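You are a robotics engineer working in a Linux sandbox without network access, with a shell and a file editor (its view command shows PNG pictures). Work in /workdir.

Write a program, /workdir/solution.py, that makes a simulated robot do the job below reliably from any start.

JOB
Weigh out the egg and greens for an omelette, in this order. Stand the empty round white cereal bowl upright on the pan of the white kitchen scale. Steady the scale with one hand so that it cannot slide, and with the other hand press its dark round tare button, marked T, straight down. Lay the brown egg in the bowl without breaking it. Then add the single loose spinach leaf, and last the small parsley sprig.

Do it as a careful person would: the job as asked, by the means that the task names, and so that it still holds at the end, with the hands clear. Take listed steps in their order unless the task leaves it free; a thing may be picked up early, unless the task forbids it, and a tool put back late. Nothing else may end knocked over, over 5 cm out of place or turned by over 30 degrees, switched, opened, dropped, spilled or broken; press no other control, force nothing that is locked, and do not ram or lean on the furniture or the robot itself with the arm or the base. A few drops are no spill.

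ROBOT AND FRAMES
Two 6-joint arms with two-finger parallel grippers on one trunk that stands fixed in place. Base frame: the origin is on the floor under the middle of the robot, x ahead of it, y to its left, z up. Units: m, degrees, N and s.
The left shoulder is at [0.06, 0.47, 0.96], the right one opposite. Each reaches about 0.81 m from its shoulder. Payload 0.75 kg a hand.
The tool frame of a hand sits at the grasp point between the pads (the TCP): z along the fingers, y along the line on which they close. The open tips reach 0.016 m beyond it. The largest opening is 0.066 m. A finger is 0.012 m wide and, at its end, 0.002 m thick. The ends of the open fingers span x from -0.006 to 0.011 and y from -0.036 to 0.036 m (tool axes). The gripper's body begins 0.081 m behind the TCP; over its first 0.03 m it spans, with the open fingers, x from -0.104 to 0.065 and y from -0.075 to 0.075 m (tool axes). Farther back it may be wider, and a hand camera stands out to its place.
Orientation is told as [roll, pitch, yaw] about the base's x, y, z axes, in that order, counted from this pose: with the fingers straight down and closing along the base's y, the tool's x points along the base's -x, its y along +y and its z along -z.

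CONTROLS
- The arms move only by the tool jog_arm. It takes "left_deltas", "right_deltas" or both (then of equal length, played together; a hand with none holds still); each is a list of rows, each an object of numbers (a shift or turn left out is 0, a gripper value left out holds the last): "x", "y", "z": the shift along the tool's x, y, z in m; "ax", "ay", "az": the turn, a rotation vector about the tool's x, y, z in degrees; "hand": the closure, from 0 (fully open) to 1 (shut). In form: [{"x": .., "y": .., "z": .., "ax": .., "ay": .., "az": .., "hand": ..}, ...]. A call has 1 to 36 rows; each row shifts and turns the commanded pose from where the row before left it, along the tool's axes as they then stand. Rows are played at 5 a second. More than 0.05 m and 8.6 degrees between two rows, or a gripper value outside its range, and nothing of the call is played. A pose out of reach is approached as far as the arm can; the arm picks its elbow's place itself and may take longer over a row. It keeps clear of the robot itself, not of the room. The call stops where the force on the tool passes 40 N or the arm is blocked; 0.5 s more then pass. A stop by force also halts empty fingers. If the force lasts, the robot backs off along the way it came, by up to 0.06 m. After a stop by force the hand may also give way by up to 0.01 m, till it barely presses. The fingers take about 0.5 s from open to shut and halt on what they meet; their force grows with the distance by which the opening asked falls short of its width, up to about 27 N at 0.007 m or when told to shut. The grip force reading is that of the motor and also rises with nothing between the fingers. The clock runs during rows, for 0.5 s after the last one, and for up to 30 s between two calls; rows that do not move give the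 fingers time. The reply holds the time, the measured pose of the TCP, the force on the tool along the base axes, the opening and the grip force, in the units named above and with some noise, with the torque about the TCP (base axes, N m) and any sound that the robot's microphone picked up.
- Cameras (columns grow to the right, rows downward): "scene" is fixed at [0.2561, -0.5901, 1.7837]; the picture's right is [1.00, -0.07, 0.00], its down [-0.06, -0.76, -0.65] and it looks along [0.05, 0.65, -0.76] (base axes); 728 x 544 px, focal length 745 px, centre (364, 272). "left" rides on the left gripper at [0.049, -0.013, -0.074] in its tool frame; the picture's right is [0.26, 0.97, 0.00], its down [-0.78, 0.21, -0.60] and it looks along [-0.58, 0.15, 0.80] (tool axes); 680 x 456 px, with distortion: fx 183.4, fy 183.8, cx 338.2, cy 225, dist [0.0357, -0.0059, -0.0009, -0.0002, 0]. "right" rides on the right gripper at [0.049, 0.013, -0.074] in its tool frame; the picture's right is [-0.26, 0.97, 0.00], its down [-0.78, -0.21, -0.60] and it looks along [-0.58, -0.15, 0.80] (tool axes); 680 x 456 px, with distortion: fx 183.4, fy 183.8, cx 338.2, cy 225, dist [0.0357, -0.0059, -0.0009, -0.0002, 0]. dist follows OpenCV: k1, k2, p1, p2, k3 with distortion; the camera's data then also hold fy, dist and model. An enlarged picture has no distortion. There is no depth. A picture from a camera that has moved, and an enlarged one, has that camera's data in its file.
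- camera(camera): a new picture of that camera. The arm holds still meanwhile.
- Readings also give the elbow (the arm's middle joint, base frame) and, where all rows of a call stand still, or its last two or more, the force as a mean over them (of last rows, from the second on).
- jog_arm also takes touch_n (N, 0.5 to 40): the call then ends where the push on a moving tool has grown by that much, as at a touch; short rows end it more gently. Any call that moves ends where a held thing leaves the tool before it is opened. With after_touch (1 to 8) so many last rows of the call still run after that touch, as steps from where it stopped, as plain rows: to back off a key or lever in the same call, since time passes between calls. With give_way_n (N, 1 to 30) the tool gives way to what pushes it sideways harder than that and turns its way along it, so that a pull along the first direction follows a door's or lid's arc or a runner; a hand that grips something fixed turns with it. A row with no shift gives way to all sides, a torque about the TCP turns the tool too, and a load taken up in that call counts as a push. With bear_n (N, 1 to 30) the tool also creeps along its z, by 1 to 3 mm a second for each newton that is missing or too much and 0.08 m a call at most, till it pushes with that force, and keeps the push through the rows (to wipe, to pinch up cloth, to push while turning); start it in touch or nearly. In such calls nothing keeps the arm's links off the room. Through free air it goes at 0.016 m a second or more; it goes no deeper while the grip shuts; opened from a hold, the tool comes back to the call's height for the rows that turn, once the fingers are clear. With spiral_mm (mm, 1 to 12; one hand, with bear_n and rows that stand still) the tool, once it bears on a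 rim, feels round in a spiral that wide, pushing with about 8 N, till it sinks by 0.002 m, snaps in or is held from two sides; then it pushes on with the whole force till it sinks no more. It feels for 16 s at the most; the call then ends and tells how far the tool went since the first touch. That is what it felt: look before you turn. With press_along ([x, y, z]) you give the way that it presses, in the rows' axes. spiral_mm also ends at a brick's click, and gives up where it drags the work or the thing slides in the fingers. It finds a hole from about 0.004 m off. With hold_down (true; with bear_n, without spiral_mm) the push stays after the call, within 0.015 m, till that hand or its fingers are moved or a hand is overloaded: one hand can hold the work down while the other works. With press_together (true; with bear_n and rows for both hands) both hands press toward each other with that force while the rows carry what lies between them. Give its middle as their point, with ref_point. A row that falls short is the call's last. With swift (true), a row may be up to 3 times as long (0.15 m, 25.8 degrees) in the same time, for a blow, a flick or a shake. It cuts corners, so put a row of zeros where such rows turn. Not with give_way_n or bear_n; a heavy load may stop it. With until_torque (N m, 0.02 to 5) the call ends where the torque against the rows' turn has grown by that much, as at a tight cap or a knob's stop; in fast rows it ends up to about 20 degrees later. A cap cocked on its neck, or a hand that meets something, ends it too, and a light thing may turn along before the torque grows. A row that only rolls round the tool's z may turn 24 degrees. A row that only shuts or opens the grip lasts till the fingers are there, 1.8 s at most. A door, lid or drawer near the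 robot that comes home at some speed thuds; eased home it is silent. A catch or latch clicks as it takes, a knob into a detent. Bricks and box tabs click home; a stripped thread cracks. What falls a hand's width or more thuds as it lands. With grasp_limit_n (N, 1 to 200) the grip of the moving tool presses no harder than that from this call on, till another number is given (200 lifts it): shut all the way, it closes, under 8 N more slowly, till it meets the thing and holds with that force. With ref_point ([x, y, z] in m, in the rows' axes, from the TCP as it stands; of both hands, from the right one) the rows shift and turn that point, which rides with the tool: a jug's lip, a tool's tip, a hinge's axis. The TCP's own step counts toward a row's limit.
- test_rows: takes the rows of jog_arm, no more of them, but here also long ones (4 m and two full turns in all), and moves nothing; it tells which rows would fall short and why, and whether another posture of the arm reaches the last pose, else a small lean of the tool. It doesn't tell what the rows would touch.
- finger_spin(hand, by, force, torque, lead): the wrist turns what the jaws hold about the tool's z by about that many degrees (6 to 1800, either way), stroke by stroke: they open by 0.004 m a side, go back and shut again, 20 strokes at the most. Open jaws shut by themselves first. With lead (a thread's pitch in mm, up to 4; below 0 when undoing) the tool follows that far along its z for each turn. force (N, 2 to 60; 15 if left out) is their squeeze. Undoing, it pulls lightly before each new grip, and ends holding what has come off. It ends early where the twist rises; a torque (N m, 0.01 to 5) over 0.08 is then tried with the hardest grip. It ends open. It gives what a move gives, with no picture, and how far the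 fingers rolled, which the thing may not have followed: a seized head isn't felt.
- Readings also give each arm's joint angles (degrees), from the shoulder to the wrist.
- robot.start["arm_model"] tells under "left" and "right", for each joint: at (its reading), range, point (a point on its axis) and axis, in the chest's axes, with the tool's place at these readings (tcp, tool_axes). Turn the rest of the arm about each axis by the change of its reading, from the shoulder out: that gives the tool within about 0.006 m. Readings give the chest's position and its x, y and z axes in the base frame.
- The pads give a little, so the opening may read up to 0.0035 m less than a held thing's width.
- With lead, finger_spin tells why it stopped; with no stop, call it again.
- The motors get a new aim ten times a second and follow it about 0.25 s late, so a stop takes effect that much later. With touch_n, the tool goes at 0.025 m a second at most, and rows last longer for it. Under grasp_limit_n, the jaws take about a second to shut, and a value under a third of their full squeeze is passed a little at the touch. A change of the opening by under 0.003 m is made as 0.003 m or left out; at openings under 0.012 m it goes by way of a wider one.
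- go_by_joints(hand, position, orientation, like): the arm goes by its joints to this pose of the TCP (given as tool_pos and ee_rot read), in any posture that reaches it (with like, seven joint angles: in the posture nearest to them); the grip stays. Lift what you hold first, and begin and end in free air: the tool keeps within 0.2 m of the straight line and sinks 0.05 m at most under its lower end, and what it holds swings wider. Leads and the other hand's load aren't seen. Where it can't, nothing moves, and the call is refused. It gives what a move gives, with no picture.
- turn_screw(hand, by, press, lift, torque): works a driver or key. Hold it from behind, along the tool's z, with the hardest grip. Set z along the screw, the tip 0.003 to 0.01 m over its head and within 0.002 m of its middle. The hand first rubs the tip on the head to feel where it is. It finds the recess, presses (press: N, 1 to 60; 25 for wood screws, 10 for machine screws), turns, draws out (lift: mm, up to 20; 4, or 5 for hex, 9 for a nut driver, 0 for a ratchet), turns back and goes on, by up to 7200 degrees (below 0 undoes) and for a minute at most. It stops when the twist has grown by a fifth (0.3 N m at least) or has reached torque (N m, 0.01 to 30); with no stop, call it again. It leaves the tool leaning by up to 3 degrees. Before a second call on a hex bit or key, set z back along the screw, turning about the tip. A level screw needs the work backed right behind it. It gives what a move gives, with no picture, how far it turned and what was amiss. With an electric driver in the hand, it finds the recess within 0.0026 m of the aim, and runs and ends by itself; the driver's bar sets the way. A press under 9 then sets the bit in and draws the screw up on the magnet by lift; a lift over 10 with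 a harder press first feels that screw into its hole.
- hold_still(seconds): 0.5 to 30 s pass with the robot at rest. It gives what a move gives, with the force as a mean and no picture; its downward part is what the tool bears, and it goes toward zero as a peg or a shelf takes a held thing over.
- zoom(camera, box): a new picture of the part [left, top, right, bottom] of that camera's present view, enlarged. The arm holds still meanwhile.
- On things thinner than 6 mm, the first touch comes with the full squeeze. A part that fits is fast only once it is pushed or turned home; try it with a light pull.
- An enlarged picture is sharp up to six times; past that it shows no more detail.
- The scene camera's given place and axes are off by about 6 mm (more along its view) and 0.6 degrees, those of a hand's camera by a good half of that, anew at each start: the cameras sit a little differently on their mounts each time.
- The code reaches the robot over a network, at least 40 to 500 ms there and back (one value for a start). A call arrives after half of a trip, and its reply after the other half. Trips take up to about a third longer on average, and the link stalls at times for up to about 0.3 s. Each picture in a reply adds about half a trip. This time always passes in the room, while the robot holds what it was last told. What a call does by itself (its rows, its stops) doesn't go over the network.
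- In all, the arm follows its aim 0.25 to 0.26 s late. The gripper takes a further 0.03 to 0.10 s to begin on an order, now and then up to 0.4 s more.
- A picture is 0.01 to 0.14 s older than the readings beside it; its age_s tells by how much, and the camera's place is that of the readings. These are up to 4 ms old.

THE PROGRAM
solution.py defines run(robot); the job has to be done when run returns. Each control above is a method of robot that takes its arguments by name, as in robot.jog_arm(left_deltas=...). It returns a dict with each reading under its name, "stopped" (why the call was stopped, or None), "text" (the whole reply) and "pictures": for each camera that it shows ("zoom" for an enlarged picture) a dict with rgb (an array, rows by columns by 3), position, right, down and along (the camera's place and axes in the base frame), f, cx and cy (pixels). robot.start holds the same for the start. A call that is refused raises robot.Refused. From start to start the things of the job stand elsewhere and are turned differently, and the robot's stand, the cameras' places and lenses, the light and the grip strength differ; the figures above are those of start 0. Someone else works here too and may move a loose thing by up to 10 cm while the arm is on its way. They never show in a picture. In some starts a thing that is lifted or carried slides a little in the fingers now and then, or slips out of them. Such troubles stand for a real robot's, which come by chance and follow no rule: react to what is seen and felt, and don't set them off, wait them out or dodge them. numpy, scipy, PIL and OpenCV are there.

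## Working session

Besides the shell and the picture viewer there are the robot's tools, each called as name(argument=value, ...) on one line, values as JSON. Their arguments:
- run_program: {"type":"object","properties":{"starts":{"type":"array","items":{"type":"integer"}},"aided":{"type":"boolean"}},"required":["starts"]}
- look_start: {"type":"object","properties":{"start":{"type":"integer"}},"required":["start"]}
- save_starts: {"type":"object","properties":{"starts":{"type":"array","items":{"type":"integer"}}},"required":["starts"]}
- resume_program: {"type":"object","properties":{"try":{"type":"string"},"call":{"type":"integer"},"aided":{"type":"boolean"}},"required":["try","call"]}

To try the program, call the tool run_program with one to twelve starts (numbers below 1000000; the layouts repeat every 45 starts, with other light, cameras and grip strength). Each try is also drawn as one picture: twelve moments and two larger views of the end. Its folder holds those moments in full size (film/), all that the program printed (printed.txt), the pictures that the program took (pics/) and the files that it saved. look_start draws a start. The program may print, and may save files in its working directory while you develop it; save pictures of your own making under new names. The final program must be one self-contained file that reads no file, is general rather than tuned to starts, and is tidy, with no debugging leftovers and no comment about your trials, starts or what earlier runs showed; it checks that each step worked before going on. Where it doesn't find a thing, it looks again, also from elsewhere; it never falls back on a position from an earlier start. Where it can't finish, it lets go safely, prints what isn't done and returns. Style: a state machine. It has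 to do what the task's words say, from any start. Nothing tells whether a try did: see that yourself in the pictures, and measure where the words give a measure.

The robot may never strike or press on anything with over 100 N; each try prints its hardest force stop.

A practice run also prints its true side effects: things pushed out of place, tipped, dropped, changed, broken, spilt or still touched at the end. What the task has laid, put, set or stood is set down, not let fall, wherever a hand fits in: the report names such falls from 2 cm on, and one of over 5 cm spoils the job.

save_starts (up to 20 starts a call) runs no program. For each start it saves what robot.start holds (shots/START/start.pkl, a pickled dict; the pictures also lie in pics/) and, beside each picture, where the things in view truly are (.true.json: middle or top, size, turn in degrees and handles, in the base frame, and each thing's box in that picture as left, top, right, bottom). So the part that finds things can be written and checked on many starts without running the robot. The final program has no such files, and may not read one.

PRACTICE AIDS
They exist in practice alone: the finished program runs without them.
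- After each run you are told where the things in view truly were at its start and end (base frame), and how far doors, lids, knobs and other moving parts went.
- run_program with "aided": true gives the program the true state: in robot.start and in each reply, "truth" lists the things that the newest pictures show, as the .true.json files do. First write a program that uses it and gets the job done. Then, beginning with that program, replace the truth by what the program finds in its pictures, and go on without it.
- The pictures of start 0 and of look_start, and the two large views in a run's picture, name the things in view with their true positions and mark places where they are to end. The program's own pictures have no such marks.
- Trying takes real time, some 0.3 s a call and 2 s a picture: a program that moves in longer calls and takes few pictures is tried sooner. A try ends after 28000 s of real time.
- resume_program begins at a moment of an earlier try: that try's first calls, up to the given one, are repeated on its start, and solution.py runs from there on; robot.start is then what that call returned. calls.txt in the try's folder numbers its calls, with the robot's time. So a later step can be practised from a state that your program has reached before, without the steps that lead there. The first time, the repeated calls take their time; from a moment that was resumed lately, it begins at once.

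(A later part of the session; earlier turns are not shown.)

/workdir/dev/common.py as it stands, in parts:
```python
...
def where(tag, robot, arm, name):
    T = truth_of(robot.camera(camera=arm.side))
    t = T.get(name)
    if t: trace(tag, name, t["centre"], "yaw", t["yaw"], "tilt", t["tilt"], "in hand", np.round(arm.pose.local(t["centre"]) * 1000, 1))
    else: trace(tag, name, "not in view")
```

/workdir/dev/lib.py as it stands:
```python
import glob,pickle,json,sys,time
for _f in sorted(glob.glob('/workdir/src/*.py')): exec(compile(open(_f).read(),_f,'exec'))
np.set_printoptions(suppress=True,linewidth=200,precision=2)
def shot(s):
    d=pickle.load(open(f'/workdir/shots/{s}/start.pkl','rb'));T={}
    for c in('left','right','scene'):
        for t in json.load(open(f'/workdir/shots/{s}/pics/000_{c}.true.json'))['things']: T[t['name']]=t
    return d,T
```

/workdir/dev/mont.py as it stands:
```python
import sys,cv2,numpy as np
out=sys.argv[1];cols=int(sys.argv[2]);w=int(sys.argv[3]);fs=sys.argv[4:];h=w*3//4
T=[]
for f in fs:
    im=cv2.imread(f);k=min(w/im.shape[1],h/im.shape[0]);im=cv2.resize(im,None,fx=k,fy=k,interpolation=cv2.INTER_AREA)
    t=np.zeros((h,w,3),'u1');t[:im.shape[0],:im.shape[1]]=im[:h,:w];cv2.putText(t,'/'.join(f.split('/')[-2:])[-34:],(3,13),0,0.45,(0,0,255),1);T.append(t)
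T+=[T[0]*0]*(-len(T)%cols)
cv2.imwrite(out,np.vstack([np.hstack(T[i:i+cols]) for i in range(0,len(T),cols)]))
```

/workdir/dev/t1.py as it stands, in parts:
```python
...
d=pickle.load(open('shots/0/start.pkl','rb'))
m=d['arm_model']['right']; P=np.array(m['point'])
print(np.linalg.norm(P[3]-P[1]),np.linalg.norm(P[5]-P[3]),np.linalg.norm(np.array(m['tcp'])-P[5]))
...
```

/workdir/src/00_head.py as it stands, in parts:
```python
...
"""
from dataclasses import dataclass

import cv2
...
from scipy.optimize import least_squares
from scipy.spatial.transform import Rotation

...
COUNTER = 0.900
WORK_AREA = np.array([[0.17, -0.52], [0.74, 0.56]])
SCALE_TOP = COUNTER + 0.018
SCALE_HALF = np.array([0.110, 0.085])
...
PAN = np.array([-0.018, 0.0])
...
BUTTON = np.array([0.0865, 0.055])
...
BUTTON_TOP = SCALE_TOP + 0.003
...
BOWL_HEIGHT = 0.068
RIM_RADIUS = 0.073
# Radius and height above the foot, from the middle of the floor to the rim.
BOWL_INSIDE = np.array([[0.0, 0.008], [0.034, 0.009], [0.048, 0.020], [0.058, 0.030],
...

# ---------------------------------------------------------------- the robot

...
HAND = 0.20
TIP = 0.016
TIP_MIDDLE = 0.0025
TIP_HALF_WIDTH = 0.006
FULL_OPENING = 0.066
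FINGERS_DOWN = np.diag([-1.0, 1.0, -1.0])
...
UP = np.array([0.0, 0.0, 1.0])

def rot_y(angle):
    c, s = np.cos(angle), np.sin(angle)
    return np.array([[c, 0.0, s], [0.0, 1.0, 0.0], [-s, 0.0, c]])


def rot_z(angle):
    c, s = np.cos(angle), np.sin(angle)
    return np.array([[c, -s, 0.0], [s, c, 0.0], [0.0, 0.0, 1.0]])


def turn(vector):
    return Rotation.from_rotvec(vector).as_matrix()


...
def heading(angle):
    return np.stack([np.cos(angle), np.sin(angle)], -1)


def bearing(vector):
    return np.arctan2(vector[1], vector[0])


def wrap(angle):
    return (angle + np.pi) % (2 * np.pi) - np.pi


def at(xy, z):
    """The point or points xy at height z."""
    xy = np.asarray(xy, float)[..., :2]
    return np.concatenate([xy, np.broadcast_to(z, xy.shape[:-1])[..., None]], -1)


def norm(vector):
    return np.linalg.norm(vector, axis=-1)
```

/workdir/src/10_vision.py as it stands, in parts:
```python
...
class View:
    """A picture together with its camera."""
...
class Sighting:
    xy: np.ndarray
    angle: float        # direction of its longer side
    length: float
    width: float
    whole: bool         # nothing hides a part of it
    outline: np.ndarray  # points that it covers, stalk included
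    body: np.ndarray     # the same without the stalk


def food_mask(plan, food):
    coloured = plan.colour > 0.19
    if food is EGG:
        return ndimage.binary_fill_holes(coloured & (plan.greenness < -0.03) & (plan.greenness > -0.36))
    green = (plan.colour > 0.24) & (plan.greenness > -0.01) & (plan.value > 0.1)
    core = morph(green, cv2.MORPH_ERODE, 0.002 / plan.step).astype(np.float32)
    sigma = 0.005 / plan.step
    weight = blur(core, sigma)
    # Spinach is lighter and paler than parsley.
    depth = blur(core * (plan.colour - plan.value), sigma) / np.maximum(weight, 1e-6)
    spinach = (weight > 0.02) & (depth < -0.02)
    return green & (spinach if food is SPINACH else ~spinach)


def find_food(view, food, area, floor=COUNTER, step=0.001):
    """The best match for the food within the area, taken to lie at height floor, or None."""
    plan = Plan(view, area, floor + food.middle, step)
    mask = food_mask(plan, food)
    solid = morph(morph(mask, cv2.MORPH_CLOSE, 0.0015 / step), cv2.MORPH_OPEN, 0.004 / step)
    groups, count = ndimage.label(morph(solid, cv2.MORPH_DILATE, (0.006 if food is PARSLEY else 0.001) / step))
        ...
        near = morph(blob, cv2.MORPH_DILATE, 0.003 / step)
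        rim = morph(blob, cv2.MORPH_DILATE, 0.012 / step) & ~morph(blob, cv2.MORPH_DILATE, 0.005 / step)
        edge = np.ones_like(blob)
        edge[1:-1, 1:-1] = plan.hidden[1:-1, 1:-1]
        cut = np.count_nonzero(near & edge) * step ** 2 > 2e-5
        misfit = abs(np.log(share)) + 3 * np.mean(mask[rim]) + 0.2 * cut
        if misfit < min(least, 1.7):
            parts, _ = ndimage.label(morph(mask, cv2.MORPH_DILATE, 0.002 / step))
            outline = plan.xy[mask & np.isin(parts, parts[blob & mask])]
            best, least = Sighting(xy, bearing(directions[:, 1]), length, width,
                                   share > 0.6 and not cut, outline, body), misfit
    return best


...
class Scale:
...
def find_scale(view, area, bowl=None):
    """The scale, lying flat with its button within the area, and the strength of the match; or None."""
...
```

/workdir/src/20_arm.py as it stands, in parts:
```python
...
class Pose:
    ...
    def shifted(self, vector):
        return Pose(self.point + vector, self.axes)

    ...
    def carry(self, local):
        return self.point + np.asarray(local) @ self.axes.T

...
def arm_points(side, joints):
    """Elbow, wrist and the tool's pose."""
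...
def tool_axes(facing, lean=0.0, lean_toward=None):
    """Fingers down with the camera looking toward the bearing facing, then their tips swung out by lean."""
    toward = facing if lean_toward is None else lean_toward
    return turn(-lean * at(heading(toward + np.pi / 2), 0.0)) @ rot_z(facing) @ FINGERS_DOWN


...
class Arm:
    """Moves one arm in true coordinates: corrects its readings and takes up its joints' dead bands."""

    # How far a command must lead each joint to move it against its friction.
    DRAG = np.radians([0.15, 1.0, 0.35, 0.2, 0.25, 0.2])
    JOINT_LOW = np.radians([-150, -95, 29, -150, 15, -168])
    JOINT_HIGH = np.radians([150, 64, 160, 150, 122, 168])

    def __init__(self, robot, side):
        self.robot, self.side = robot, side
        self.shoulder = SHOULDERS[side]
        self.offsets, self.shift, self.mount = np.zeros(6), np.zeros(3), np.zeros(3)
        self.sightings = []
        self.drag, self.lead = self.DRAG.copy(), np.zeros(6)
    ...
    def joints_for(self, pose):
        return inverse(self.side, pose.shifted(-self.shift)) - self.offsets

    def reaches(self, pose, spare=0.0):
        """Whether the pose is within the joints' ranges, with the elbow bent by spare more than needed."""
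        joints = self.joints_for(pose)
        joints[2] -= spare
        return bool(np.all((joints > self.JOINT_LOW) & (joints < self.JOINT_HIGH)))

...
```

```bash
cd /workdir && grep "STOP\|thud" runs/013_start5/log.txt; grep -v "^calibrate\|^ " runs/013_start5/log.txt | sed -n '9,$p' | cut -c1-170; cd runs/013_start5 && python3 ../../dev/mont.py ../../pics/m.png 4 440 egg_d.jpg egg_e.jpg egg_f.jpg spi_c.jpg spi_d.jpg spi_s1.jpg par_c.jpg par_d.jpg par_s1.jpg par_e.jpg par_f.jpg end.jpg
```

```text
  jog left 169.5000 2 L 0.579 F 15 [-8.5 11.8  0.6] o 0.0227  STOP stopped in row 2 (left hand): the held thing left the tool; the commanded pose is now the measured one
lower left [0.7856 0.0146 2.1131] [ 19.8 -26.3   8.1]
lower left [-0.0468 -0.0398  0.9974] [ 6.  -7.9 -1.2]
True
park left t 51.2000 [0.3169 0.4762 1.1503] miss [-3.1  6.2  0.3] 1.4deg F [13.1, -0.2, 8.1] o 0.0306 0.2000 None
at right t 64.0000 [ 0.421  -0.2629  0.9214] miss [-1.4  0.3 -1.6] 0.5deg F [-4.0, -1.2, -0.6] o 0.0659 0.1000 None
at egg [0.425, -0.261, 0.919] yaw -101.0000 tilt 98 in hand [-3.8  2.3  2.4]
shut right t 68.1000 [ 0.42   -0.264   0.9215] miss [-2.3 -0.9 -1.5] 1.0deg F [-2.7, -2.0, 1.3] o 0.0385 6.7000 None
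shut egg [0.425, -0.263, 0.919] yaw -102.0000 tilt 98 in hand [-4.9  1.6  2.4]
lift right t 70.4000 [ 0.4222 -0.2628  0.9496] miss [-0.2  0.4 26.6] 0.4deg F [2.0, 0.6, -9.4] o 0.0385 6.6000 None
lift egg [0.427, -0.261, 0.947] yaw -103.0000 tilt 99 in hand [-4.6  2.3  2.6]
over egg [0.449, -0.079, 1.036] yaw -53.0000 tilt 104 in hand [ 1.8 -2.3  1.2]
lower right [-0.4401  0.0849  7.9076] [24.6 23.6  3.7]
lower right [ 1.4431 -0.326  12.1617] [26.8 24.9  4.6]
True
down right t 83.0000 [ 0.4689 -0.0571  0.9642] miss [ 1.4 -0.3 12.2] 1.0deg F [26.8, 24.9, 4.6] o 0.0385 7.2000 None
down egg [0.471, -0.06, 0.958] yaw -53.0000 tilt 105 in hand [ 1.2 -3.5  6.1]
open right t 85.0000 [ 0.4686 -0.058   0.9656] miss [ 1.1 -1.2 13.6] 1.2deg F [5.1, 4.9, -4.9] o 0.0504 0.0000 None
open egg [0.472, -0.058, 0.945] yaw -52.0000 tilt 98 in hand [-0.2 -2.3 20.8]
away egg [0.472, -0.058, 0.945] yaw -52.0000 tilt 98 in hand [-26.3  -3.2 124.1]
lower right [-0.6316  0.0453  9.1152] [2.2 0.2 6.7]
lower right [-0.5913 -0.1519  4.5811] [-1.6 -0.1  5.2]
lower right [ 0.9972 -0.1801 -0.2545] [ 2.2 -0.2  6.1]
lower right [ 0.7982  0.355  -1.4716] [ 5.5  3.1 16.4]
lower right [ 0.8599  0.3993 -1.6485] [-3.3 -2.  17.9]
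True
touch right t 105.1000 [ 0.3217 -0.2477  0.9154] miss [ 0.9  0.4 -1.6] 0.8deg F [-3.3, -2.0, 17.9] o 0.0644 0.0000 None
at right t 106.3000 [ 0.3217 -0.2477  0.9154] miss [ 0.8  0.4 -1.6] 0.8deg F [-1.2, -1.1, 10.7] o 0.0644 0.1000 None
at spinach leaf [0.327, -0.252, 0.904] yaw 106.0000 tilt 10 in hand [ 5.6 -3.7 11.4]
shut right t 113.4000 [ 0.3218 -0.2477  0.9154] miss [ 0.9  0.4 -1.6] 0.8deg F [2.2, 0.4, 9.8] o 0.0626 1.6000 None
shut spinach leaf [0.327, -0.252, 0.904] yaw 106.0000 tilt 10 in hand [ 5.6 -3.6 11.4]
lift right t 115.7000 [ 0.3197 -0.2487  0.9452] miss [-1.2 -0.6 28.2] 0.3deg F [1.5, 1.0, -9.7] o 0.0418 0.1000 None
lift spinach leaf [0.327, -0.252, 0.904] yaw 106.0000 tilt 10 in hand [ 5.4 -6.2 41.1]
over spinach leaf [0.327, -0.252, 0.904] yaw 106.0000 tilt 10 in hand [207.6 -38.  135.3]
False
down right t 125.7000 [ 0.4454 -0.0786  0.9506] miss [ 0.5  0.9 -7.4] 1.1deg F [22.3, 21.5, 4.7] o 0.0000 0.1000 None
down spinach leaf [0.327, -0.252, 0.904] yaw 106.0000 tilt 10 in hand [209.3 -37.1  32.7]
open right t 127.8000 [ 0.4455 -0.0786  0.9512] miss [ 0.6  0.9 -6.8] 1.0deg F [8.7, 8.3, -2.3] o 0.0119 0.0000 None
open spinach leaf [0.327, -0.252, 0.904] yaw 106.0000 tilt 10 in hand [209.5 -37.   32.8]
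away spinach leaf [0.327, -0.252, 0.904] yaw 106.0000 tilt 10 in hand [204.4 -36.5 155.5]
park right t 136.4000 [ 0.3186 -0.474   1.1499] miss [-1.4 -4.  -0.1] 1.2deg F [12.6, -0.8, 6.4] o 0.0119 0.1000 None
at left t 149.9000 [0.2561 0.1393 0.9215] miss [-0.7  0.1 -0.5] 0.6deg F [-8.8, 11.5, -2.9] o 0.0659 0.1000 None
at parsley sprig [0.286, 0.12, 0.921] yaw -67.0000 tilt 21 in hand [-24.4 -25.9   0.2]
shut left t 154.0000 [0.257  0.1387 0.9216] miss [ 0.2 -0.6 -0.4] 0.5deg F [-5.0, 8.7, -0.4] o 0.0378 4.2000 None
shut parsley sprig [0.288, 0.117, 0.921] yaw -65.0000 tilt 21 in hand [-24.9 -28.4   0.2]
lift left t 156.2000 [0.256  0.1401 0.949 ] miss [-0.8  0.8 27. ] 0.5deg F [0.9, -0.7, -8.9] o 0.0378 3.6000 None
lift parsley sprig [0.287, 0.119, 0.95] yaw -65.0000 tilt 21 in hand [-24.9 -28.   -0.7]
over parsley sprig [0.413, -0.039, 1.069] yaw -144.0000 tilt 32 in hand [-26.5 -21.5   4.2]
True
down left t 169.5000 [ 0.4473 -0.0502  0.9729] miss [ 0.3 -1.  -0.1] 0.4deg F [-8.5, 11.8, 0.6] o 0.0227 2.3000 stopped in row 2 (left hand): the held thing left the tool
down parsley sprig [0.438, -0.074, 0.963] yaw -121.0000 tilt 67 in hand [ -6.  -21.7  15.6]
open left t 171.4000 [ 0.4476 -0.0505  0.9726] miss [ 0.6 -1.3 -0.4] 0.5deg F [-8.5, 10.5, -4.1] o 0.0346 0.0000 None
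open parsley sprig [0.437, -0.076, 0.96] yaw -120.0000 tilt 67 in hand [ -5.  -23.7  18.2]
away parsley sprig [0.437, -0.076, 0.96] yaw -120.0000 tilt 67 in hand [-13.5 -24.3 132.7]
park left t 180.7000 [0.3175 0.4729 1.1496] miss [-2.5  2.9 -0.4] 2.1deg F [12.1, -0.9, 8.0] o 0.0346 0.1000 None
```

View /workdir/pics/m.png

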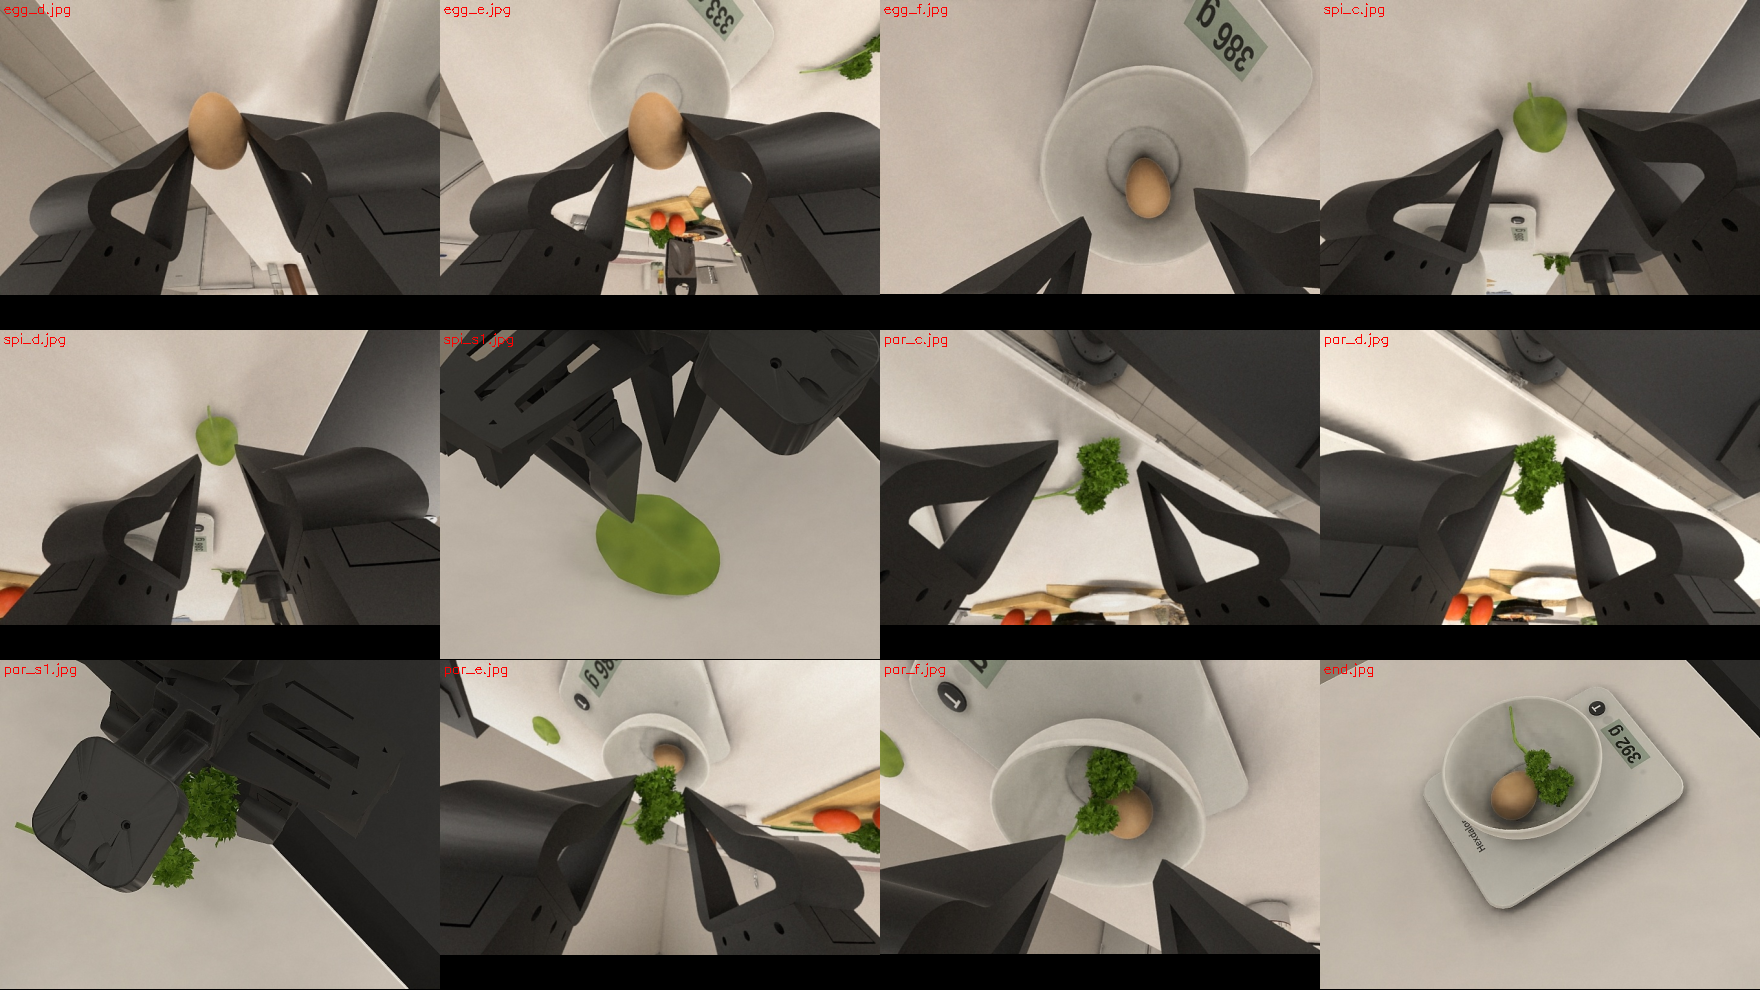

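```bash
cd /workdir
python3 - <<'EOF'
p='/workdir/src/00_head.py';t=open(p).read()
a=t.index('# Radius and height above the foot');b=t.index('# ---------------------------------------------------------------- the robot')
t=t[:a]+'''FOOT_RADIUS = 0.030
BOWL_FLOOR = 0.008
# The middle of the bowl's wall as radius and height above the foot, from the floor to the rim.
BOWL_WALL = np.array([[0.0, 0.0045], [0.030, 0.0045], [0.039, 0.010], [0.050, 0.019], [0.060, 0.0295],
                      [0.066, 0.040], [0.070, 0.052], [0.073, 0.065]])
WALL_HALF = 0.0035


@dataclass(frozen=True)
class Food:
    name: str
    middle: float        # height of its middle over what it lies on
    half_height: float
    area: float          # as seen from above
    bite: float          # how far the fingertips reach past its middle
    squeeze: float       # N
    turn_cost: float     # of gripping it a radian off square
    tilt_cost: float     # of one fingertip standing a radian higher than the other
    grips: tuple         # where along its longer side it may be taken


EGG = Food("egg", 0.020, 0.021, 0.00178, 0.012, 8.0, 1.6, 12.0, (0.0,))
SPINACH = Food("spinach leaf", 0.005, 0.004, 0.00165, 0.003, 3.0, 12.0, 200.0, (0.0,))
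PARSLEY = Food("parsley sprig", 0.019, 0.015, 0.00190, 0.013, 3.0, 4.0, 15.0,
               (-0.024, -0.016, -0.008, 0.0, 0.008, 0.016, 0.024))
FOODS = (EGG, SPINACH, PARSLEY)

'''+t[b:]
t=t.replace('from dataclasses import dataclass\n','from dataclasses import dataclass, replace\nfrom enum import Enum, auto\nfrom functools import lru_cache\nfrom itertools import product\n')
t=t.replace('from scipy.spatial.transform import Rotation','from scipy.spatial import ConvexHull\nfrom scipy.spatial.transform import Rotation')
t=t.replace('''def norm(vector):
    return np.linalg.norm(vector, axis=-1)
''','''def norm(vector):
    return np.linalg.norm(vector, axis=-1)


def degrees(low, high, step):
    """Angles from low to high degrees, in radians."""
    return np.radians(np.arange(low, high + step / 2, step))


def rings(*radii, count=8):
    """The origin and points on circles about it."""
    spokes = heading(np.arange(count) * 2 * np.pi / count)
    return np.vstack([np.zeros((1, 2))] + [radius * spokes for radius in radii])


class Setback(Exception):
    """A step did not go as planned."""
''')
open(p,'w').write(t)

p='/workdir/src/10_vision.py';t=open(p).read()
t=t.replace('''    outline: np.ndarray  # points that it covers, stalk included
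    body: np.ndarray     # the same without the stalk
''','''    outline: np.ndarray  # points that it covers, stalk included
    balls: np.ndarray    # middles and radii of balls that fill it
    floor: float         # height of what it lies on

    def moved(self, xy, angle, floor):
        """The same thing turned by the angle and laid elsewhere."""
        spin = rot_z(angle)[:2, :2].T
        balls = np.c_[(self.balls[:, :2] - self.xy) @ spin + xy, self.balls[:, 2:] + [floor - self.floor, 0.0]]
        return replace(self, xy=xy, angle=self.angle + angle, outline=(self.outline - self.xy) @ spin + xy,
                       balls=balls, floor=floor)


def fill_with_balls(plan, mask, thickest):
    depth = ndimage.distance_transform_edt(mask)[mask] * plan.step
    points, balls = plan.xy[mask], []
    while len(points) and len(balls) < 24:
        k = np.argmax(depth)
        radius = np.clip(depth[k], 0.003, thickest)
        balls.append([*points[k], plan.z, radius])
        left = norm(points - points[k]) > radius + 0.005
        points, depth = points[left], depth[left]
    return np.array(balls)
''')
t=t.replace('''            outline = plan.xy[mask & np.isin(parts, parts[blob & mask])]
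            best, least = Sighting(xy, bearing(directions[:, 1]), length, width,
                                   share > 0.6 and not cut, outline, body), misfit
''','''            outline = blob | mask & np.isin(parts, parts[blob & mask])
            best, least = Sighting(xy, bearing(directions[:, 1]), length, width, share > 0.6 and not cut,
                                   plan.xy[outline], fill_with_balls(plan, outline, food.half_height), floor), misfit
''')
open(p,'w').write(t)
EOF
cat > src/30_plan.py <<'EOF'
# ---------------------------------------------------------------- room for the hand

def box_surface(low, high, spacing):
    ticks = [np.linspace(a, b, int(np.ceil((b - a) / spacing)) + 1) for a, b in zip(low, high)]
    points = np.stack(np.meshgrid(*ticks), -1).reshape(-1, 3)
    return points[np.any((points == low) | (points == high), 1)]


@lru_cache(maxsize=None)
def gripper_surface(opening_mm, spacing=0.007):
    """Points on the gripper in tool axes."""
    parts = []
    for back in np.arange(0.0, 0.086, spacing * 0.7):
        half = np.interp(back, [0.0, 0.03, 0.06], [TIP_HALF_WIDTH, 0.016, 0.028])
        middle = np.interp(back, [0.0, 0.06], [TIP_MIDDLE, 0.0])
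        thick = np.interp(back, [0.0, 0.02, 0.046, 0.06], [0.003, 0.011, 0.022, 0.026])
        ring = box_surface([middle - half, 0.0, -1.0], [middle + half, thick, 1.0], spacing)
        ring = ring[ring[:, 2] == ring[len(ring) // 2 + 1, 2], :2] if False else section(middle, half, thick, spacing)
        parts += [at((ring + [0.0, opening_mm / 2000]) * [1, side], TIP - back) for side in (-1, 1)]
    for low, high in BODY_BOXES:
        parts.append(box_surface(low, high, 1.3 * spacing))
    return np.vstack(parts)
EOF
cat > src/30_plan.py <<'EOF'
# ---------------------------------------------------------------- room for the hand

# Rail, motor, camera and wrist of the gripper, in tool axes.
GRIPPER_BOXES = (((-0.030, -0.075, -0.101), (0.030, 0.075, -0.073)),
                 ((-0.115, -0.027, -0.134), (-0.050, 0.027, -0.083)),
                 ((0.038, -0.030, -0.094), (0.065, 0.030, -0.069)),
                 ((-0.030, -0.030, -0.230), (0.030, 0.030, -0.110)))
ROOMY = 0.012
RELAY_COST = 6.0
WORST_COST = 40.0


def box_surface(low, high, spacing):
    ticks = [np.linspace(a, b, int(np.ceil((b - a) / spacing)) + 1) for a, b in zip(low, high)]
    points = np.stack(np.meshgrid(*ticks), -1).reshape(-1, len(low))
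    return points[np.any((points == low) | (points == high), 1)]


@lru_cache(maxsize=None)
def gripper_surface(opening_mm, spacing=0.007):
    """Points on the gripper, in tool axes."""
    parts = [box_surface(low, high, 1.3 * spacing) for low, high in GRIPPER_BOXES]
    for back in np.arange(0.0, 0.086, 0.7 * spacing):
        middle = np.interp(back, [0.0, 0.06], [TIP_MIDDLE, 0.0])
        half = np.interp(back, [0.0, 0.03, 0.06], [TIP_HALF_WIDTH, 0.016, 0.028])
        thick = np.interp(back, [0.0, 0.02, 0.046, 0.06], [0.003, 0.011, 0.022, 0.026])
        section = box_surface((middle - half, 0.0), (middle + half, thick), spacing) + [0.0, opening_mm / 2000]
        parts += [at(section * [1, side], TIP - back) for side in (-1, 1)]
    return np.vstack(parts)


@lru_cache(maxsize=None)
def wall_distances():
    """Distance from the bowl's wall for each millimetre of radius and height."""
    wall = np.vstack([np.linspace(a, b, 12) for a, b in zip(BOWL_WALL, BOWL_WALL[1:])])
    grid = np.stack(np.meshgrid(*[np.arange(140) * 0.001] * 2, indexing="ij"), -1)
    return norm(grid[:, :, None] - wall).min(-1) - WALL_HALF


def bowl_balls(foot):
    spokes = heading(degrees(0, 345, 15))
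    return np.vstack([np.c_[foot + at(radius * spokes, z), np.full(len(spokes), 0.005)] for radius, z in BOWL_WALL[1:]])


def arm_balls(arm, pose, opening=0.0):
    """Balls that cover an arm's gripper and forearm at the pose, with room to spare."""
    elbow, wrist, _ = arm_points(arm.side, arm.joints_for(pose))
    hand = pose.carry(gripper_surface(round(1000 * opening), 0.022))
    return np.vstack([np.c_[hand, np.full(len(hand), 0.02)], np.c_[np.linspace(wrist, elbow, 8), np.full(8, 0.06)]])


def lowest_tip(axes, opening=0.0):
    """The point of the fingertips, in tool axes, that first meets a level surface."""
    corners = np.array([[TIP_MIDDLE + x * TIP_HALF_WIDTH, y * (opening / 2 + 0.002), TIP] for x in (-1, 1) for y in (-1, 1)])
    heights = corners @ axes[2]
    return np.average(corners, 0, np.exp((heights.min() - heights) / 0.0007))


@dataclass
class Room:
    """What stands on the counter. The fingertips may touch whatever is no higher than floor."""
    scale: Scale
    bowl: np.ndarray
    balls: np.ndarray
    floor: float = COUNTER

    def also(self, balls):
        return replace(self, balls=np.vstack([self.balls, balls]))

    def distance(self, points, tips=False):
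        beyond = np.concatenate([np.abs(self.scale.local(points)) - SCALE_HALF, points[..., 2:] - SCALE_TOP], -1)
        scale = norm(np.maximum(beyond, 0)) + np.minimum(beyond.max(-1), 0)
        distance = np.minimum(points[..., 2] - COUNTER + tips, scale + tips * (self.floor >= SCALE_TOP))
        if self.bowl is not None:
            offset = points - self.bowl
            radius, height = (np.clip(np.rint(1000 * v), 0, 139).astype(int) for v in (norm(offset[..., :2]), offset[..., 2]))
            distance = np.minimum(distance, wall_distances()[radius, height])
        if len(self.balls):
            flat = points.reshape(-1, 3)
            gaps = (cdist(flat, self.balls[:, :3]) - self.balls[:, 3]).min(1)
            distance = np.minimum(distance, gaps.reshape(distance.shape))
        return distance

    def clearance(self, pose, opening):
        local = gripper_surface(round(1000 * opening))
        points = pose.carry(local)
        top = max(SCALE_TOP + BOWL_HEIGHT, np.max(self.balls[:, 2] + self.balls[:, 3], initial=0.0))
        near = points[:, 2] < top + 0.04
        return np.min(self.distance(points[near], local[near, 2] > TIP - 0.025), initial=0.04)

    def crowding(self, pose, opening):
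        """The cost of coming down to the pose so near to other things."""
        least = ROOMY
        for height in (0.0, 0.02, 0.045):
            least = min(least, self.clearance(pose.shifted(height * UP), opening))
            if least < 0.001:
                return np.inf
        return ((ROOMY - least) / 0.005) ** 2


# ---------------------------------------------------------------- choosing poses

@dataclass
class Choice:
    """A pose for an arm, the opening with which it goes there, and what speaks against it."""
    cost: float
    arm: Arm = None
    pose: Pose = None
    opening: float = 0.0
    detail: object = None

    def __bool__(self):
        return self.cost < WORST_COST


def cheapest(choices):
    return min(choices, key=lambda choice: choice.cost, default=Choice(np.inf))


def strain(arm, points, axes):
    """The cost of stretching the arm to the poses."""
    stretch = norm(points - HAND * axes[..., 2] - arm.shoulder - arm.shift)
    return np.where(stretch < 0.605, (np.maximum(stretch - 0.56, 0) / 0.02) ** 2.5, np.inf)


def choose(arm, room, points, axes, costs, openings, further=None):
    """The cheapest pose that the arm reaches with room for its hand; its detail is its index."""
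    costs = costs + strain(arm, points, axes)
    openings = np.broadcast_to(openings, costs.shape)
    best = Choice(WORST_COST)
    for k in np.argsort(costs):
        if costs[k] >= best.cost - 0.05:
            break
        pose = Pose(points[k], axes[k])
        if not arm.reaches(pose):
            continue
        cost = costs[k] + room.crowding(pose, openings[k])
        if further and cost < best.cost:
            cost += further(k, pose)
        if cost < best.cost:
            best = Choice(cost, arm, pose, float(openings[k]), k)
    return best


def stances(outward, spins, leans, swerves=(0.0,)):
    """Tool axes that lean about the bearing outward and are spun about the fingers; and their three angles."""
    angles = np.array([(spin, lean, swerve) for spin, lean, swerve in product(spins, leans, swerves) if lean or not swerve])
    return np.array([tool_axes(outward + swerve + spin, lean, outward + swerve) for spin, lean, swerve in angles]), *angles.T


def plan_touch(arm, room, points, costs, lean_scale):
    """A pose in which the shut fingertips come down on one of the points on the scale."""
    axes, spins, leans, swerves = stances(arm.outward(points[0]), degrees(-120, 120, 30), degrees(0, 56, 4), degrees(-60, 60, 15))
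    tips = np.array([a @ lowest_tip(a) for a in axes])
    costs = np.add.outer(costs, (leans / lean_scale) ** 2 + 0.15 * spins ** 2 + 0.3 * swerves ** 2)
    return choose(arm, replace(room, floor=SCALE_TOP), (points[:, None] - tips).reshape(-1, 3),
                  np.tile(axes, (len(points), 1, 1)), costs.ravel(), 0.0)


# Places on the scale's casing, off its pan, for the steadying hand; and what speaks against each.
STEADY_PLACES = np.array([[0.082, -0.058, 0.0], [-0.097, 0.055, 0.5], [-0.097, -0.055, 0.5], [-0.097, 0.0, 1.0]])


def plan_tare(arms, room):
    """The pressing arm's pose, with the steadying arm's as its detail."""
    button = at(room.scale.place(BUTTON), BUTTON_TOP)[None]
    places = at(room.scale.place(STEADY_PLACES[:, :2]), SCALE_TOP)
    plans = []
    for presser, holder in (arms, arms[::-1]):
        press = plan_touch(presser, room, button, np.zeros(1), np.radians(16))
        if press:
            beside = room.also(arm_balls(presser, press.pose))
            steady = plan_touch(holder, beside, places, STEADY_PLACES[:, 2], np.radians(35))
            plans.append(replace(press, cost=press.cost + steady.cost, detail=steady))
    return cheapest(plans)


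def plan_food_grasp(arm, room, food, seen):
    """A grasp across the food; its detail is the width that the fingers should find."""
    options = []
    tilts = [tilt for tilt in degrees(-24, 24, 8) if food.tilt_cost * tilt ** 2 < 5]
    for swing, place in product(degrees(-90, 80, 10), food.grips):
        along, across = heading(seen.angle + swing), heading(seen.angle + swing + np.pi / 2)
        offsets = seen.outline - seen.xy
        strip = offsets[np.abs(offsets @ along - place) < 0.009] @ across
        cost = food.turn_cost * swing ** 2 + (place / 0.025) ** 2
        if len(strip) < 20 or np.ptp(strip) > 0.058 or cost > 8:
            continue
        width = np.ptp(strip)
        grip = at(seen.xy + place * along + (strip.min() + strip.max()) / 2 * across, seen.floor + food.middle)
        cost += (max(width - 0.043, 0) / 0.008) ** 2 + (max(0.026 - width, 0) / 0.005) ** 2
        for facing in (seen.angle + swing, seen.angle + swing + np.pi):
            spin = wrap(facing - arm.outward(seen.xy))
            for lean, tilt in product(degrees(-45, 45, 7.5), tilts):
                axes = rot_z(facing) @ rot_x(tilt) @ rot_y(-lean) @ FINGERS_DOWN
                point = grip - axes @ [TIP_MIDDLE, 0.0, TIP - food.bite]
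                opening = min(width + 0.022, FULL_OPENING)
                tip_drop = TIP * axes[2, 2] + TIP_MIDDLE * axes[2, 0] - TIP_HALF_WIDTH * abs(axes[2, 0]) - opening / 2 * abs(axes[2, 1])
                point[2] = max(point[2], seen.floor + 0.001 - tip_drop)
                options.append((point, axes, cost + 4 * lean ** 2 + food.tilt_cost * tilt ** 2 + 0.05 * spin ** 4, opening, width))
    if not options:
        return Choice(np.inf)
    points, axes, costs, openings, widths = map(np.array, zip(*options))
    best = choose(arm, replace(room, floor=seen.floor), points, axes, costs, openings)
    return replace(best, detail=widths[best.detail]) if best else best


RIM_GRIP = np.array([0.0693, 0.053])
RIM_LEAN = np.radians(16)
RIM_SAG = np.radians(6)
RIM_OPENING = 0.042


def rim_pose(arm, foot, inward, lean):
    """Fingers astride the bowl's wall, at the place from which its middle lies toward the bearing inward."""
    sideways = -np.pi / 2 if arm.side == "left" else np.pi / 2
    axes = tool_axes(inward + sideways, lean, inward)
    return Pose(foot + at(-RIM_GRIP[0] * heading(inward), RIM_GRIP[1]) - TIP_MIDDLE * axes[:, 0], axes)


def plan_rim(arm, room, feet, costs, lean, further=None):
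    """A hold on the rim of the bowl standing at one of the feet; its detail is that foot."""
    swerves = degrees(-60, 60, 15)
    poses = [rim_pose(arm, foot, arm.outward(foot) + swerve, lean) for foot in feet for swerve in swerves]
    best = choose(arm, replace(room, bowl=None), np.array([pose.point for pose in poses]),
                  np.array([pose.axes for pose in poses]), np.add.outer(costs, swerves ** 2).ravel(), RIM_OPENING,
                  further and (lambda k, _: further(k // len(swerves))))
    return replace(best, detail=feet[best.detail // len(swerves)]) if best else best


def plan_release(arm, room, food, load, opening):
    """Where in the bowl to let go of the food, whose balls load gives in tool axes: as low as it goes."""
    outward = arm.outward(room.bowl)
    axes, spins, leans, _ = stances(outward, degrees(-150, 150, 30), degrees(0, 54, 6))
    offsets = rings(0.010, 0.020) if food is EGG else rings(0.010, 0.020, 0.030)
    middle = np.average(load[:, :3], 0, load[:, 3] ** 2)
    middles = np.repeat(room.bowl + at(offsets, BOWL_HEIGHT + 0.05), len(axes), 0)
    axes = np.tile(axes, (len(offsets), 1, 1))
    costs = np.tile(2 * leans ** 2 + 0.1 * spins ** 2, len(offsets))
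    near = np.isfinite(strain(arm, at(middles, room.bowl[2] + 0.02) - axes @ middle, axes))
    middles, axes, costs = middles[near], axes[near], costs[near]
    if not len(costs):
        return Choice(np.inf)
    spread = np.einsum("nij,bj->nbi", axes, load[:, :3] - middle)
    inside = replace(room, balls=room.balls[norm(room.balls[:, :2] - room.bowl[:2]) < RIM_RADIUS])
    for _ in range(10):
        middles[:, 2] -= np.maximum((inside.distance(middles[:, None] + spread) - load[:, 3]).min(1), 0)
    if food is EGG:
        # To one side, where it leaves room for the greens.
        aside = room.bowl[:2] + 0.018 * heading(outward + (np.pi / 2 if arm.side == "right" else -np.pi / 2))
        costs = costs + (norm(middles[:, :2] - aside) / 0.02) ** 2
    lifts = np.array([0.0, 0.003] if food is EGG else [0.0, 0.005, 0.010, 0.016])
    middles = (middles + lifts[:, None, None] * UP).reshape(-1, 3)
    axes, costs = np.tile(axes, (len(lifts), 1, 1)), np.add.outer(300 * lifts, costs).ravel()
    height = np.maximum(middles[:, 2] - room.bowl[2] - BOWL_FLOOR - food.middle, 0)
    return choose(arm, room, middles - axes @ middle, axes, costs + (height / (0.005 if food is EGG else 0.011)) ** 2, opening)
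EOF
python3 - <<'EOF'
p='/workdir/src/00_head.py';t=open(p).read()
t=t.replace('from scipy.spatial.transform import Rotation','from scipy.spatial.distance import cdist\nfrom scipy.spatial.transform import Rotation')
t=t.replace('''def rot_y(angle):''','''def rot_x(angle):
    c, s = np.cos(angle), np.sin(angle)
    return np.array([[1.0, 0.0, 0.0], [0.0, c, -s], [0.0, s, c]])


def rot_y(angle):''')
open(p,'w').write(t)
p='/workdir/src/20_arm.py';t=open(p).read()
t=t.replace("np.radians([-150, -95, 29, -150, 15, -168])","np.radians([-150, -95, 25, -150, 15, -168])")
t=t.replace('''    return turn(-lean * at(heading(toward + np.pi / 2), 0.0)) @ rot_z(facing) @ FINGERS_DOWN''','''    return rot_z(toward) @ rot_y(-lean) @ rot_z(facing - toward) @ FINGERS_DOWN''')
open(p,'w').write(t)
import pickle
d=pickle.load(open('/workdir/shots/0/start.pkl','rb'))
for j in d['arm_model']['left']['joints'] if 'joints' in d['arm_model']['left'] else d['arm_model']['left']: print(j)
EOF
```

```text
at
range
point
axis
slides
tcp
tool_axes
```

```bash
cd /workdir && cat > dev/p0.py <<'EOF'
exec(open('/workdir/dev/lib.py').read())
TRACE_FILE=''
class R: pass
def world(s):
    d,T=shot(s);r=R();r.start=d
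    v=View(d['pictures']['scene'])
    scale=Scale(np.array(T['kitchen scale']['centre'][:2]),np.radians(T['kitchen scale']['yaw']-90))
    off=scale.xy-find_scale(v,WORK_AREA)[0].xy
    seen={}
    for f in FOODS:
        g=find_food(v,f,WORK_AREA);seen[f]=g.moved(g.xy+off,0,COUNTER)
    return (Arm(r,'left'),Arm(r,'right')),scale,at(T['cereal bowl']['centre'],COUNTER),seen
def say(c):
    if not c: return '   -----      '
    z=c.pose.axes[:,2];L=norm(c.pose.point-HAND*z-c.arm.shoulder)
    return '%s%4.1f %2.0f° .%03.0f'%(c.arm.side[0].upper(),c.cost,np.degrees(np.arccos(-z[2])),L*1000)
EOF
cat > dev/p1.py <<'EOF'
exec(open('/workdir/dev/p0.py').read())
print(shot(0)[0]['arm_model']['left']['range'])
for s in range(45):
    t0=time.time();arms,scale,bowl,seen=world(s);t1=time.time()
    balls=np.vstack([g.balls for g in seen.values()]);pan=at(scale.place(PAN),SCALE_TOP)
    room=Room(scale,None,balls)
    o=[say(plan_rim(a,room,pan[None],np.zeros(1),RIM_LEAN+RIM_SAG)) for a in arms[:1]]
    room=Room(scale,pan,balls);t2=time.time()
    t=plan_tare(arms,room);o+=['tare',say(t),say(t.detail) if t else say(t)];t3=time.time()
    egg=np.array([[0.0025+x,0,0.004,0.021] for x in(-0.006,0.006)])
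    o+=['egg']+[say(plan_release(a,Room(scale,pan,np.zeros((0,4))),EGG,egg,0.052)) for a in arms];t4=time.time()
    for f in FOODS:
        rm=Room(scale,pan,np.vstack([g.balls for k,g in seen.items() if k is not f]))
        o+=['|',say(cheapest([plan_food_grasp(a,rm,f,seen[f]) for a in arms]))]
    print('%2d'%s,*o,'%.1f %.1f %.1f'%(t3-t2,t4-t3,time.time()-t4),flush=True)
EOF
python3 dev/p1.py
```

```text
[[-175.0, 175.0], [-104.0, 70.0], [0.0, 0.0], [2.0, 178.0], [-175.0, 175.0], [-105.0, 126.0], [-175.0, 175.0]]Traceback (most recent call last):
  File "/workdir/dev/p1.py", line 7, in <module>
    o=[say(plan_rim(a,room,pan[None],np.zeros(1),RIM_LEAN+RIM_SAG)) for a in arms[:1]]
           ~~~~~~~~^^^^^^^^^^^^^^^^^^^^^^^^^^^^^^^^^^^^^^^^^^^^^^^
  File "/workdir/src/30_plan.py", line 228, in plan_rim
    return replace(best, detail=feet[best.detail // len(swerves)]) if best else best
                                                                      ^^^^
TypeError: __bool__ should return bool, returned numpy.bool
```

```bash
cd /workdir && sed -i 's/return self.cost < WORST_COST/return bool(self.cost < WORST_COST)/' src/30_plan.py && python3 dev/p1.py
```

```text
[[-175.0, 175.0], [-104.0, 70.0], [0.0, 0.0], [2.0, 178.0], [-175.0, 175.0], [-105.0, 126.0], [-175.0, 175.0]]
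 0 L 0.0 22° .445 tare L 3.0 16° .576 R 1.1 24° .559 egg L 1.7 12° .537    -----       | R 0.3  0° .511 | R 0.0  0° .487 | L 0.0  0° .315 0.3 0.4 0.5
 1 L 0.0 22° .529 tare L 1.5  4° .557 R 1.4 28° .553 egg L 6.8 24° .591 R 7.7 24° .587 | R 0.0  0° .527 | R 0.1  0° .366 | L 0.0  0° .459 3.1 0.8 0.5
 2 L 0.0 22° .524 tare R 1.6  0° .538 L 1.5 40° .431 egg L 5.7 24° .587 R 4.0 24° .572 | R 2.9 24° .451 | R 0.0  0° .330 | L 0.0  0° .479 3.1 0.6 0.8
 3 L 0.0 22° .505 tare R 2.4 16° .569 L 1.1 20° .478 egg L 3.8 18° .579 R 5.9 24° .587 | R 0.1  0° .547 | R 0.0  0° .418 | R 0.1  8° .566 1.0 0.6 0.6
 4 L 0.0 22° .509 tare R 1.6  0° .545 L 1.6 40° .439 egg L 3.9 24° .571 R 4.3 24° .576 | R 1.6  0° .529 | R 0.0  0° .407 | L 0.0  0° .361 3.1 0.5 0.5
 5 L 0.0 22° .559 tare R 1.7  0° .493 L 1.6 40° .468 egg    -----       R 1.7 12° .561 | R 2.4  0° .454 | R 0.1  0° .382 | L 0.1  0° .422 3.9 0.5 0.6
 6 L 0.0 22° .440 tare L 2.0 12° .573 R 1.0 20° .555 egg L 1.7 12° .533    -----       | R 0.3  8° .557 | R 0.1  0° .445 | L 0.4  0° .309 0.2 0.5 0.4
 7 L 0.0 22° .482 tare L 3.2 20° .569 R 1.0 32° .561 egg L 2.3 12° .576 R 3.1 18° .575 | R 0.5  8° .506 | R 0.1  0° .420 | L 0.2  0° .436 0.8 0.3 0.5
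 8 L 0.0 22° .560 tare R 1.4  4° .491 L 1.3 32° .490 egg    -----       R 1.9 12° .571 | R 0.3  8° .543 | R 0.0  0° .337 | L 0.0  0° .541 3.3 0.5 0.5
 9 L 2.7 22° .590 tare R 1.5  4° .523 L 1.4 40° .484 egg    -----       R 3.9 24° .572 | R 1.8  8° .496 | R 2.2  0° .515 | L 0.1  0° .534 3.6 0.5 0.5
10 L 0.0 22° .560 tare R 1.4  4° .491 L 1.3 32° .490 egg    -----       R 1.9 12° .571 | R 0.0  0° .321 | R 0.0  0° .466 | L 0.2  0° .433 3.3 0.5 0.5
11 L 0.0 22° .540 tare L 8.9 36° .588 R 1.1 20° .481 egg L 9.2 24° .594 R 3.9 24° .571 | R 0.8 11° .560 | R 0.0  0° .427 | L 0.0  0° .408 1.0 0.7 0.7
12 L 0.0 22° .538 tare R 3.3 24° .570 L 0.9 32° .453 egg L 8.7 24° .592    -----       | R 3.2  8° .561 | R 0.0  0° .466 | L 0.0  0° .499 1.7 0.6 0.5
13 L 0.0 22° .553 tare L 1.3  4° .565 R 1.2 24° .441 egg L12.5 30° .596 R 2.5 18° .569 | R 0.3  0° .397 | R 0.6 15° .456 | L 0.1  0° .373 2.0 0.5 0.4
14 L 0.0 22° .516 tare R 1.7  0° .556 L 1.6 40° .422 egg L 4.5 24° .579 R 6.5 24° .590 | R 1.0  0° .480 | R 0.4  0° .519 | L 0.0  0° .422 2.7 0.6 0.5
15    -----       tare R 1.7  0° .543 L 1.6 40° .518 egg    -----       R 3.9 24° .573 | R 0.1  0° .531 | R 0.0  0° .433 | L 0.0  0° .469 1.8 0.4 0.5
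16 L 0.0 22° .501 tare L 1.1  0° .548 R 1.0 20° .550 egg L 3.4 18° .575    -----       | R 1.4  8° .563 | R 0.1  0° .405 | L 0.0  0° .446 0.3 0.6 0.5
17 L 0.0 22° .439 tare R 1.4  0° .555 L 1.2 20° .543 egg L 1.7 12° .531 R 5.9 24° .587 | R 2.0 11° .567 | R 0.1  0° .538 | L 0.0  0° .382 4.0 0.5 0.5
18 L 0.0 22° .497 tare L 1.1  0° .516 R 1.0 20° .559 egg L 3.1 18° .570    -----       | R 2.0  0° .412 | R 0.0  0° .402 | L 0.1  0° .518 0.2 0.5 0.5
19 L 5.0 22° .598 tare R 1.5  4° .457 L 1.4 40° .497 egg    -----       R 1.7 12° .538 | R 0.6  8° .442 | R 0.1  0° .393 | R 0.2  0° .493 2.9 0.4 0.5
20    -----       tare L15.1 56° .583 R 0.6 16° .573 egg    -----       R 1.7 12° .529 | R 0.5  0° .390 | R 0.0  0° .313 | R 0.1  0° .555 0.7 0.3 0.4
21 L 0.0 22° .524 tare R 1.6  0° .538 L 1.5 40° .431 egg L 5.7 24° .587 R 4.0 24° .572 | R 0.9  0° .515 | R 0.2  0° .422 | L 0.4  0° .435 2.9 0.6 0.4
22 L 0.4 22° .573 tare R 1.5  4° .528 L 1.5 40° .473 egg    -----       R 4.5 24° .579 | R 0.7  0° .477 | R 0.0  0° .460 | R 0.0  0° .547 4.2 0.7 0.5
23 L 0.0 22° .564 tare R 8.1 32° .578 L 1.1 20° .534 egg    -----       R 1.7 12° .528 | R 0.0  0° .431 | R 0.0  0° .389 | L 0.0  0° .407 0.7 0.5 0.5
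24 L 0.0 22° .490 tare R 1.4  4° .565 L 1.2 36° .409 egg L 2.7 18° .572 R10.5 30° .589 | R 0.0  0° .514 | R 0.0  0° .399 | L 0.1  0° .335 2.8 0.6 0.5
25    -----       tare L 2.3 16° .571 R 1.0 20° .480 egg    -----       R 3.7 24° .568 | R 0.8  0° .483 | R 0.1  0° .421 | L 0.1  0° .445 1.6 0.5 0.5
26 L 4.9 22° .598 tare R 3.8 24° .573 L 1.2 24° .553 egg    -----       R 7.4 24° .592 | R 0.0  0° .491 | R 0.0  0° .399 | L 0.3  0° .547 0.3 0.7 0.5
27 L 0.0 22° .522 tare R 2.1 12° .567 L 1.5 40° .425 egg L 5.3 24° .585    -----       | R 1.8  0° .478 | R 0.0  0° .489 | L 0.0  0° .398 2.7 0.7 0.5
28 L 0.0 22° .560 tare R 1.4  4° .491 L 1.3 32° .490 egg    -----       R 1.9 12° .571 | R 0.8  0° .497 | R 0.2  0° .434 | L 0.3  0° .442 3.4 0.5 0.5
29 L 0.0 22° .554 tare R 1.4  8° .559 L 1.1 20° .526 egg L12.9 30° .598 R 2.9 18° .567 | R 0.4  0° .468 | R 0.0  0° .460 | L 0.0  0° .371 0.6 0.6 0.5
30 L 0.6 22° .577 tare L 7.9 40° .574 R 1.0 20° .446 egg    -----       R 1.8 12° .568 | R 0.0  0° .386 | R 0.1  0° .335 | L 0.1  0° .507 1.5 0.4 0.5
31    -----       tare    -----          -----       egg    -----       R 4.4 24° .580 | R 0.0  0° .426 | R 0.2  0° .489 | R 0.1  8° .561 0.1 0.3 0.5
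32    -----       tare L 3.3 20° .573 R 1.2 20° .413 egg    -----       R 1.7 12° .532 | R 3.4  0° .435 | R 0.1  0° .337 | R 0.2  0° .485 2.6 0.3 0.5
33 L 0.0 22° .519 tare L 6.7 28° .586 R 1.1 20° .542 egg L 4.9 24° .582    -----       | R 0.0  0° .529 | R 0.0  0° .407 | L 0.1  0° .440 0.4 0.7 0.5
34 L 0.0 22° .509 tare L 4.7 28° .569 R 1.1 20° .547 egg L 3.8 24° .571    -----       | R 0.1  8° .544 | R 0.0  0° .441 | L 0.0  0° .414 0.5 0.6 0.5
35 L 0.0 22° .471 tare L 1.8 12° .570 R 1.1 20° .399 egg L 1.7 12° .565 R 1.7 12° .519 | R 0.0  0° .518 | R 0.0  0° .454 | L 0.1  0° .424 3.1 0.2 0.5
36    -----       tare R 2.1  4° .551 L 2.1 48° .558 egg    -----       R 8.2 24° .589 | R 0.9 15° .563 | R 0.0  0° .456 | R 0.2  0° .559 2.1 0.4 0.5
37 L 0.0 22° .553 tare R 1.7  0° .518 L 1.6 40° .461 egg L12.5 30° .596 R 2.9 18° .575 | R 2.0  0° .516 | R 0.0  0° .409 | L 0.0  0° .346 3.7 0.6 0.5
38 L 0.0 22° .549 tare L 1.2  4° .558 R 1.1 20° .364 egg L10.7 30° .594 R 1.7 12° .488 | R 0.8  0° .494 | R 0.1  0° .378 | L 0.2  0° .470 4.8 0.6 0.4
39 L 2.6 22° .589 tare R 1.7  4° .563 L 1.6 36° .522 egg    -----       R11.1 30° .592 | R 0.6  8° .518 | R 0.0  0° .499 | L 0.0  0° .396 3.3 0.8 0.5
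40 L 0.0 22° .541 tare L 1.2  4° .554 R 1.1 20° .449 egg L 9.6 24° .595 R 2.1 12° .575 | R 0.1  0° .509 | R 0.0  0° .406 | L 0.0  0° .473 2.3 0.6 0.6
41 L 0.0 22° .505 tare L 8.4 36° .588 R 0.9 32° .556 egg L 3.7 18° .579 R 6.4 24° .590 | R 0.0  0° .556 | R 0.0  0° .398 | L 0.1  0° .477 0.7 0.7 0.5
42 L 0.0 22° .501 tare R 2.4 16° .565 L 1.3 36° .403 egg L 3.3 18° .574    -----       | R 0.3  0° .553 | R 0.1  0° .420 | L 0.1  0° .348 2.8 0.5 0.4
43 L 2.7 22° .590 tare R 1.5  4° .523 L 1.4 40° .484 egg    -----       R 3.9 24° .572 | R 4.2  0° .550 | R 0.0  0° .374 | L 0.9  8° .520 3.8 0.6 0.6
44 L 0.0 22° .521 tare L 4.7 28° .568 R 1.1 20° .498 egg L 5.1 24° .583 R 6.1 24° .588 | R 0.3  0° .546 | R 0.0  0° .459 | L 0.2  0° .377 0.8 0.7 0.6
```

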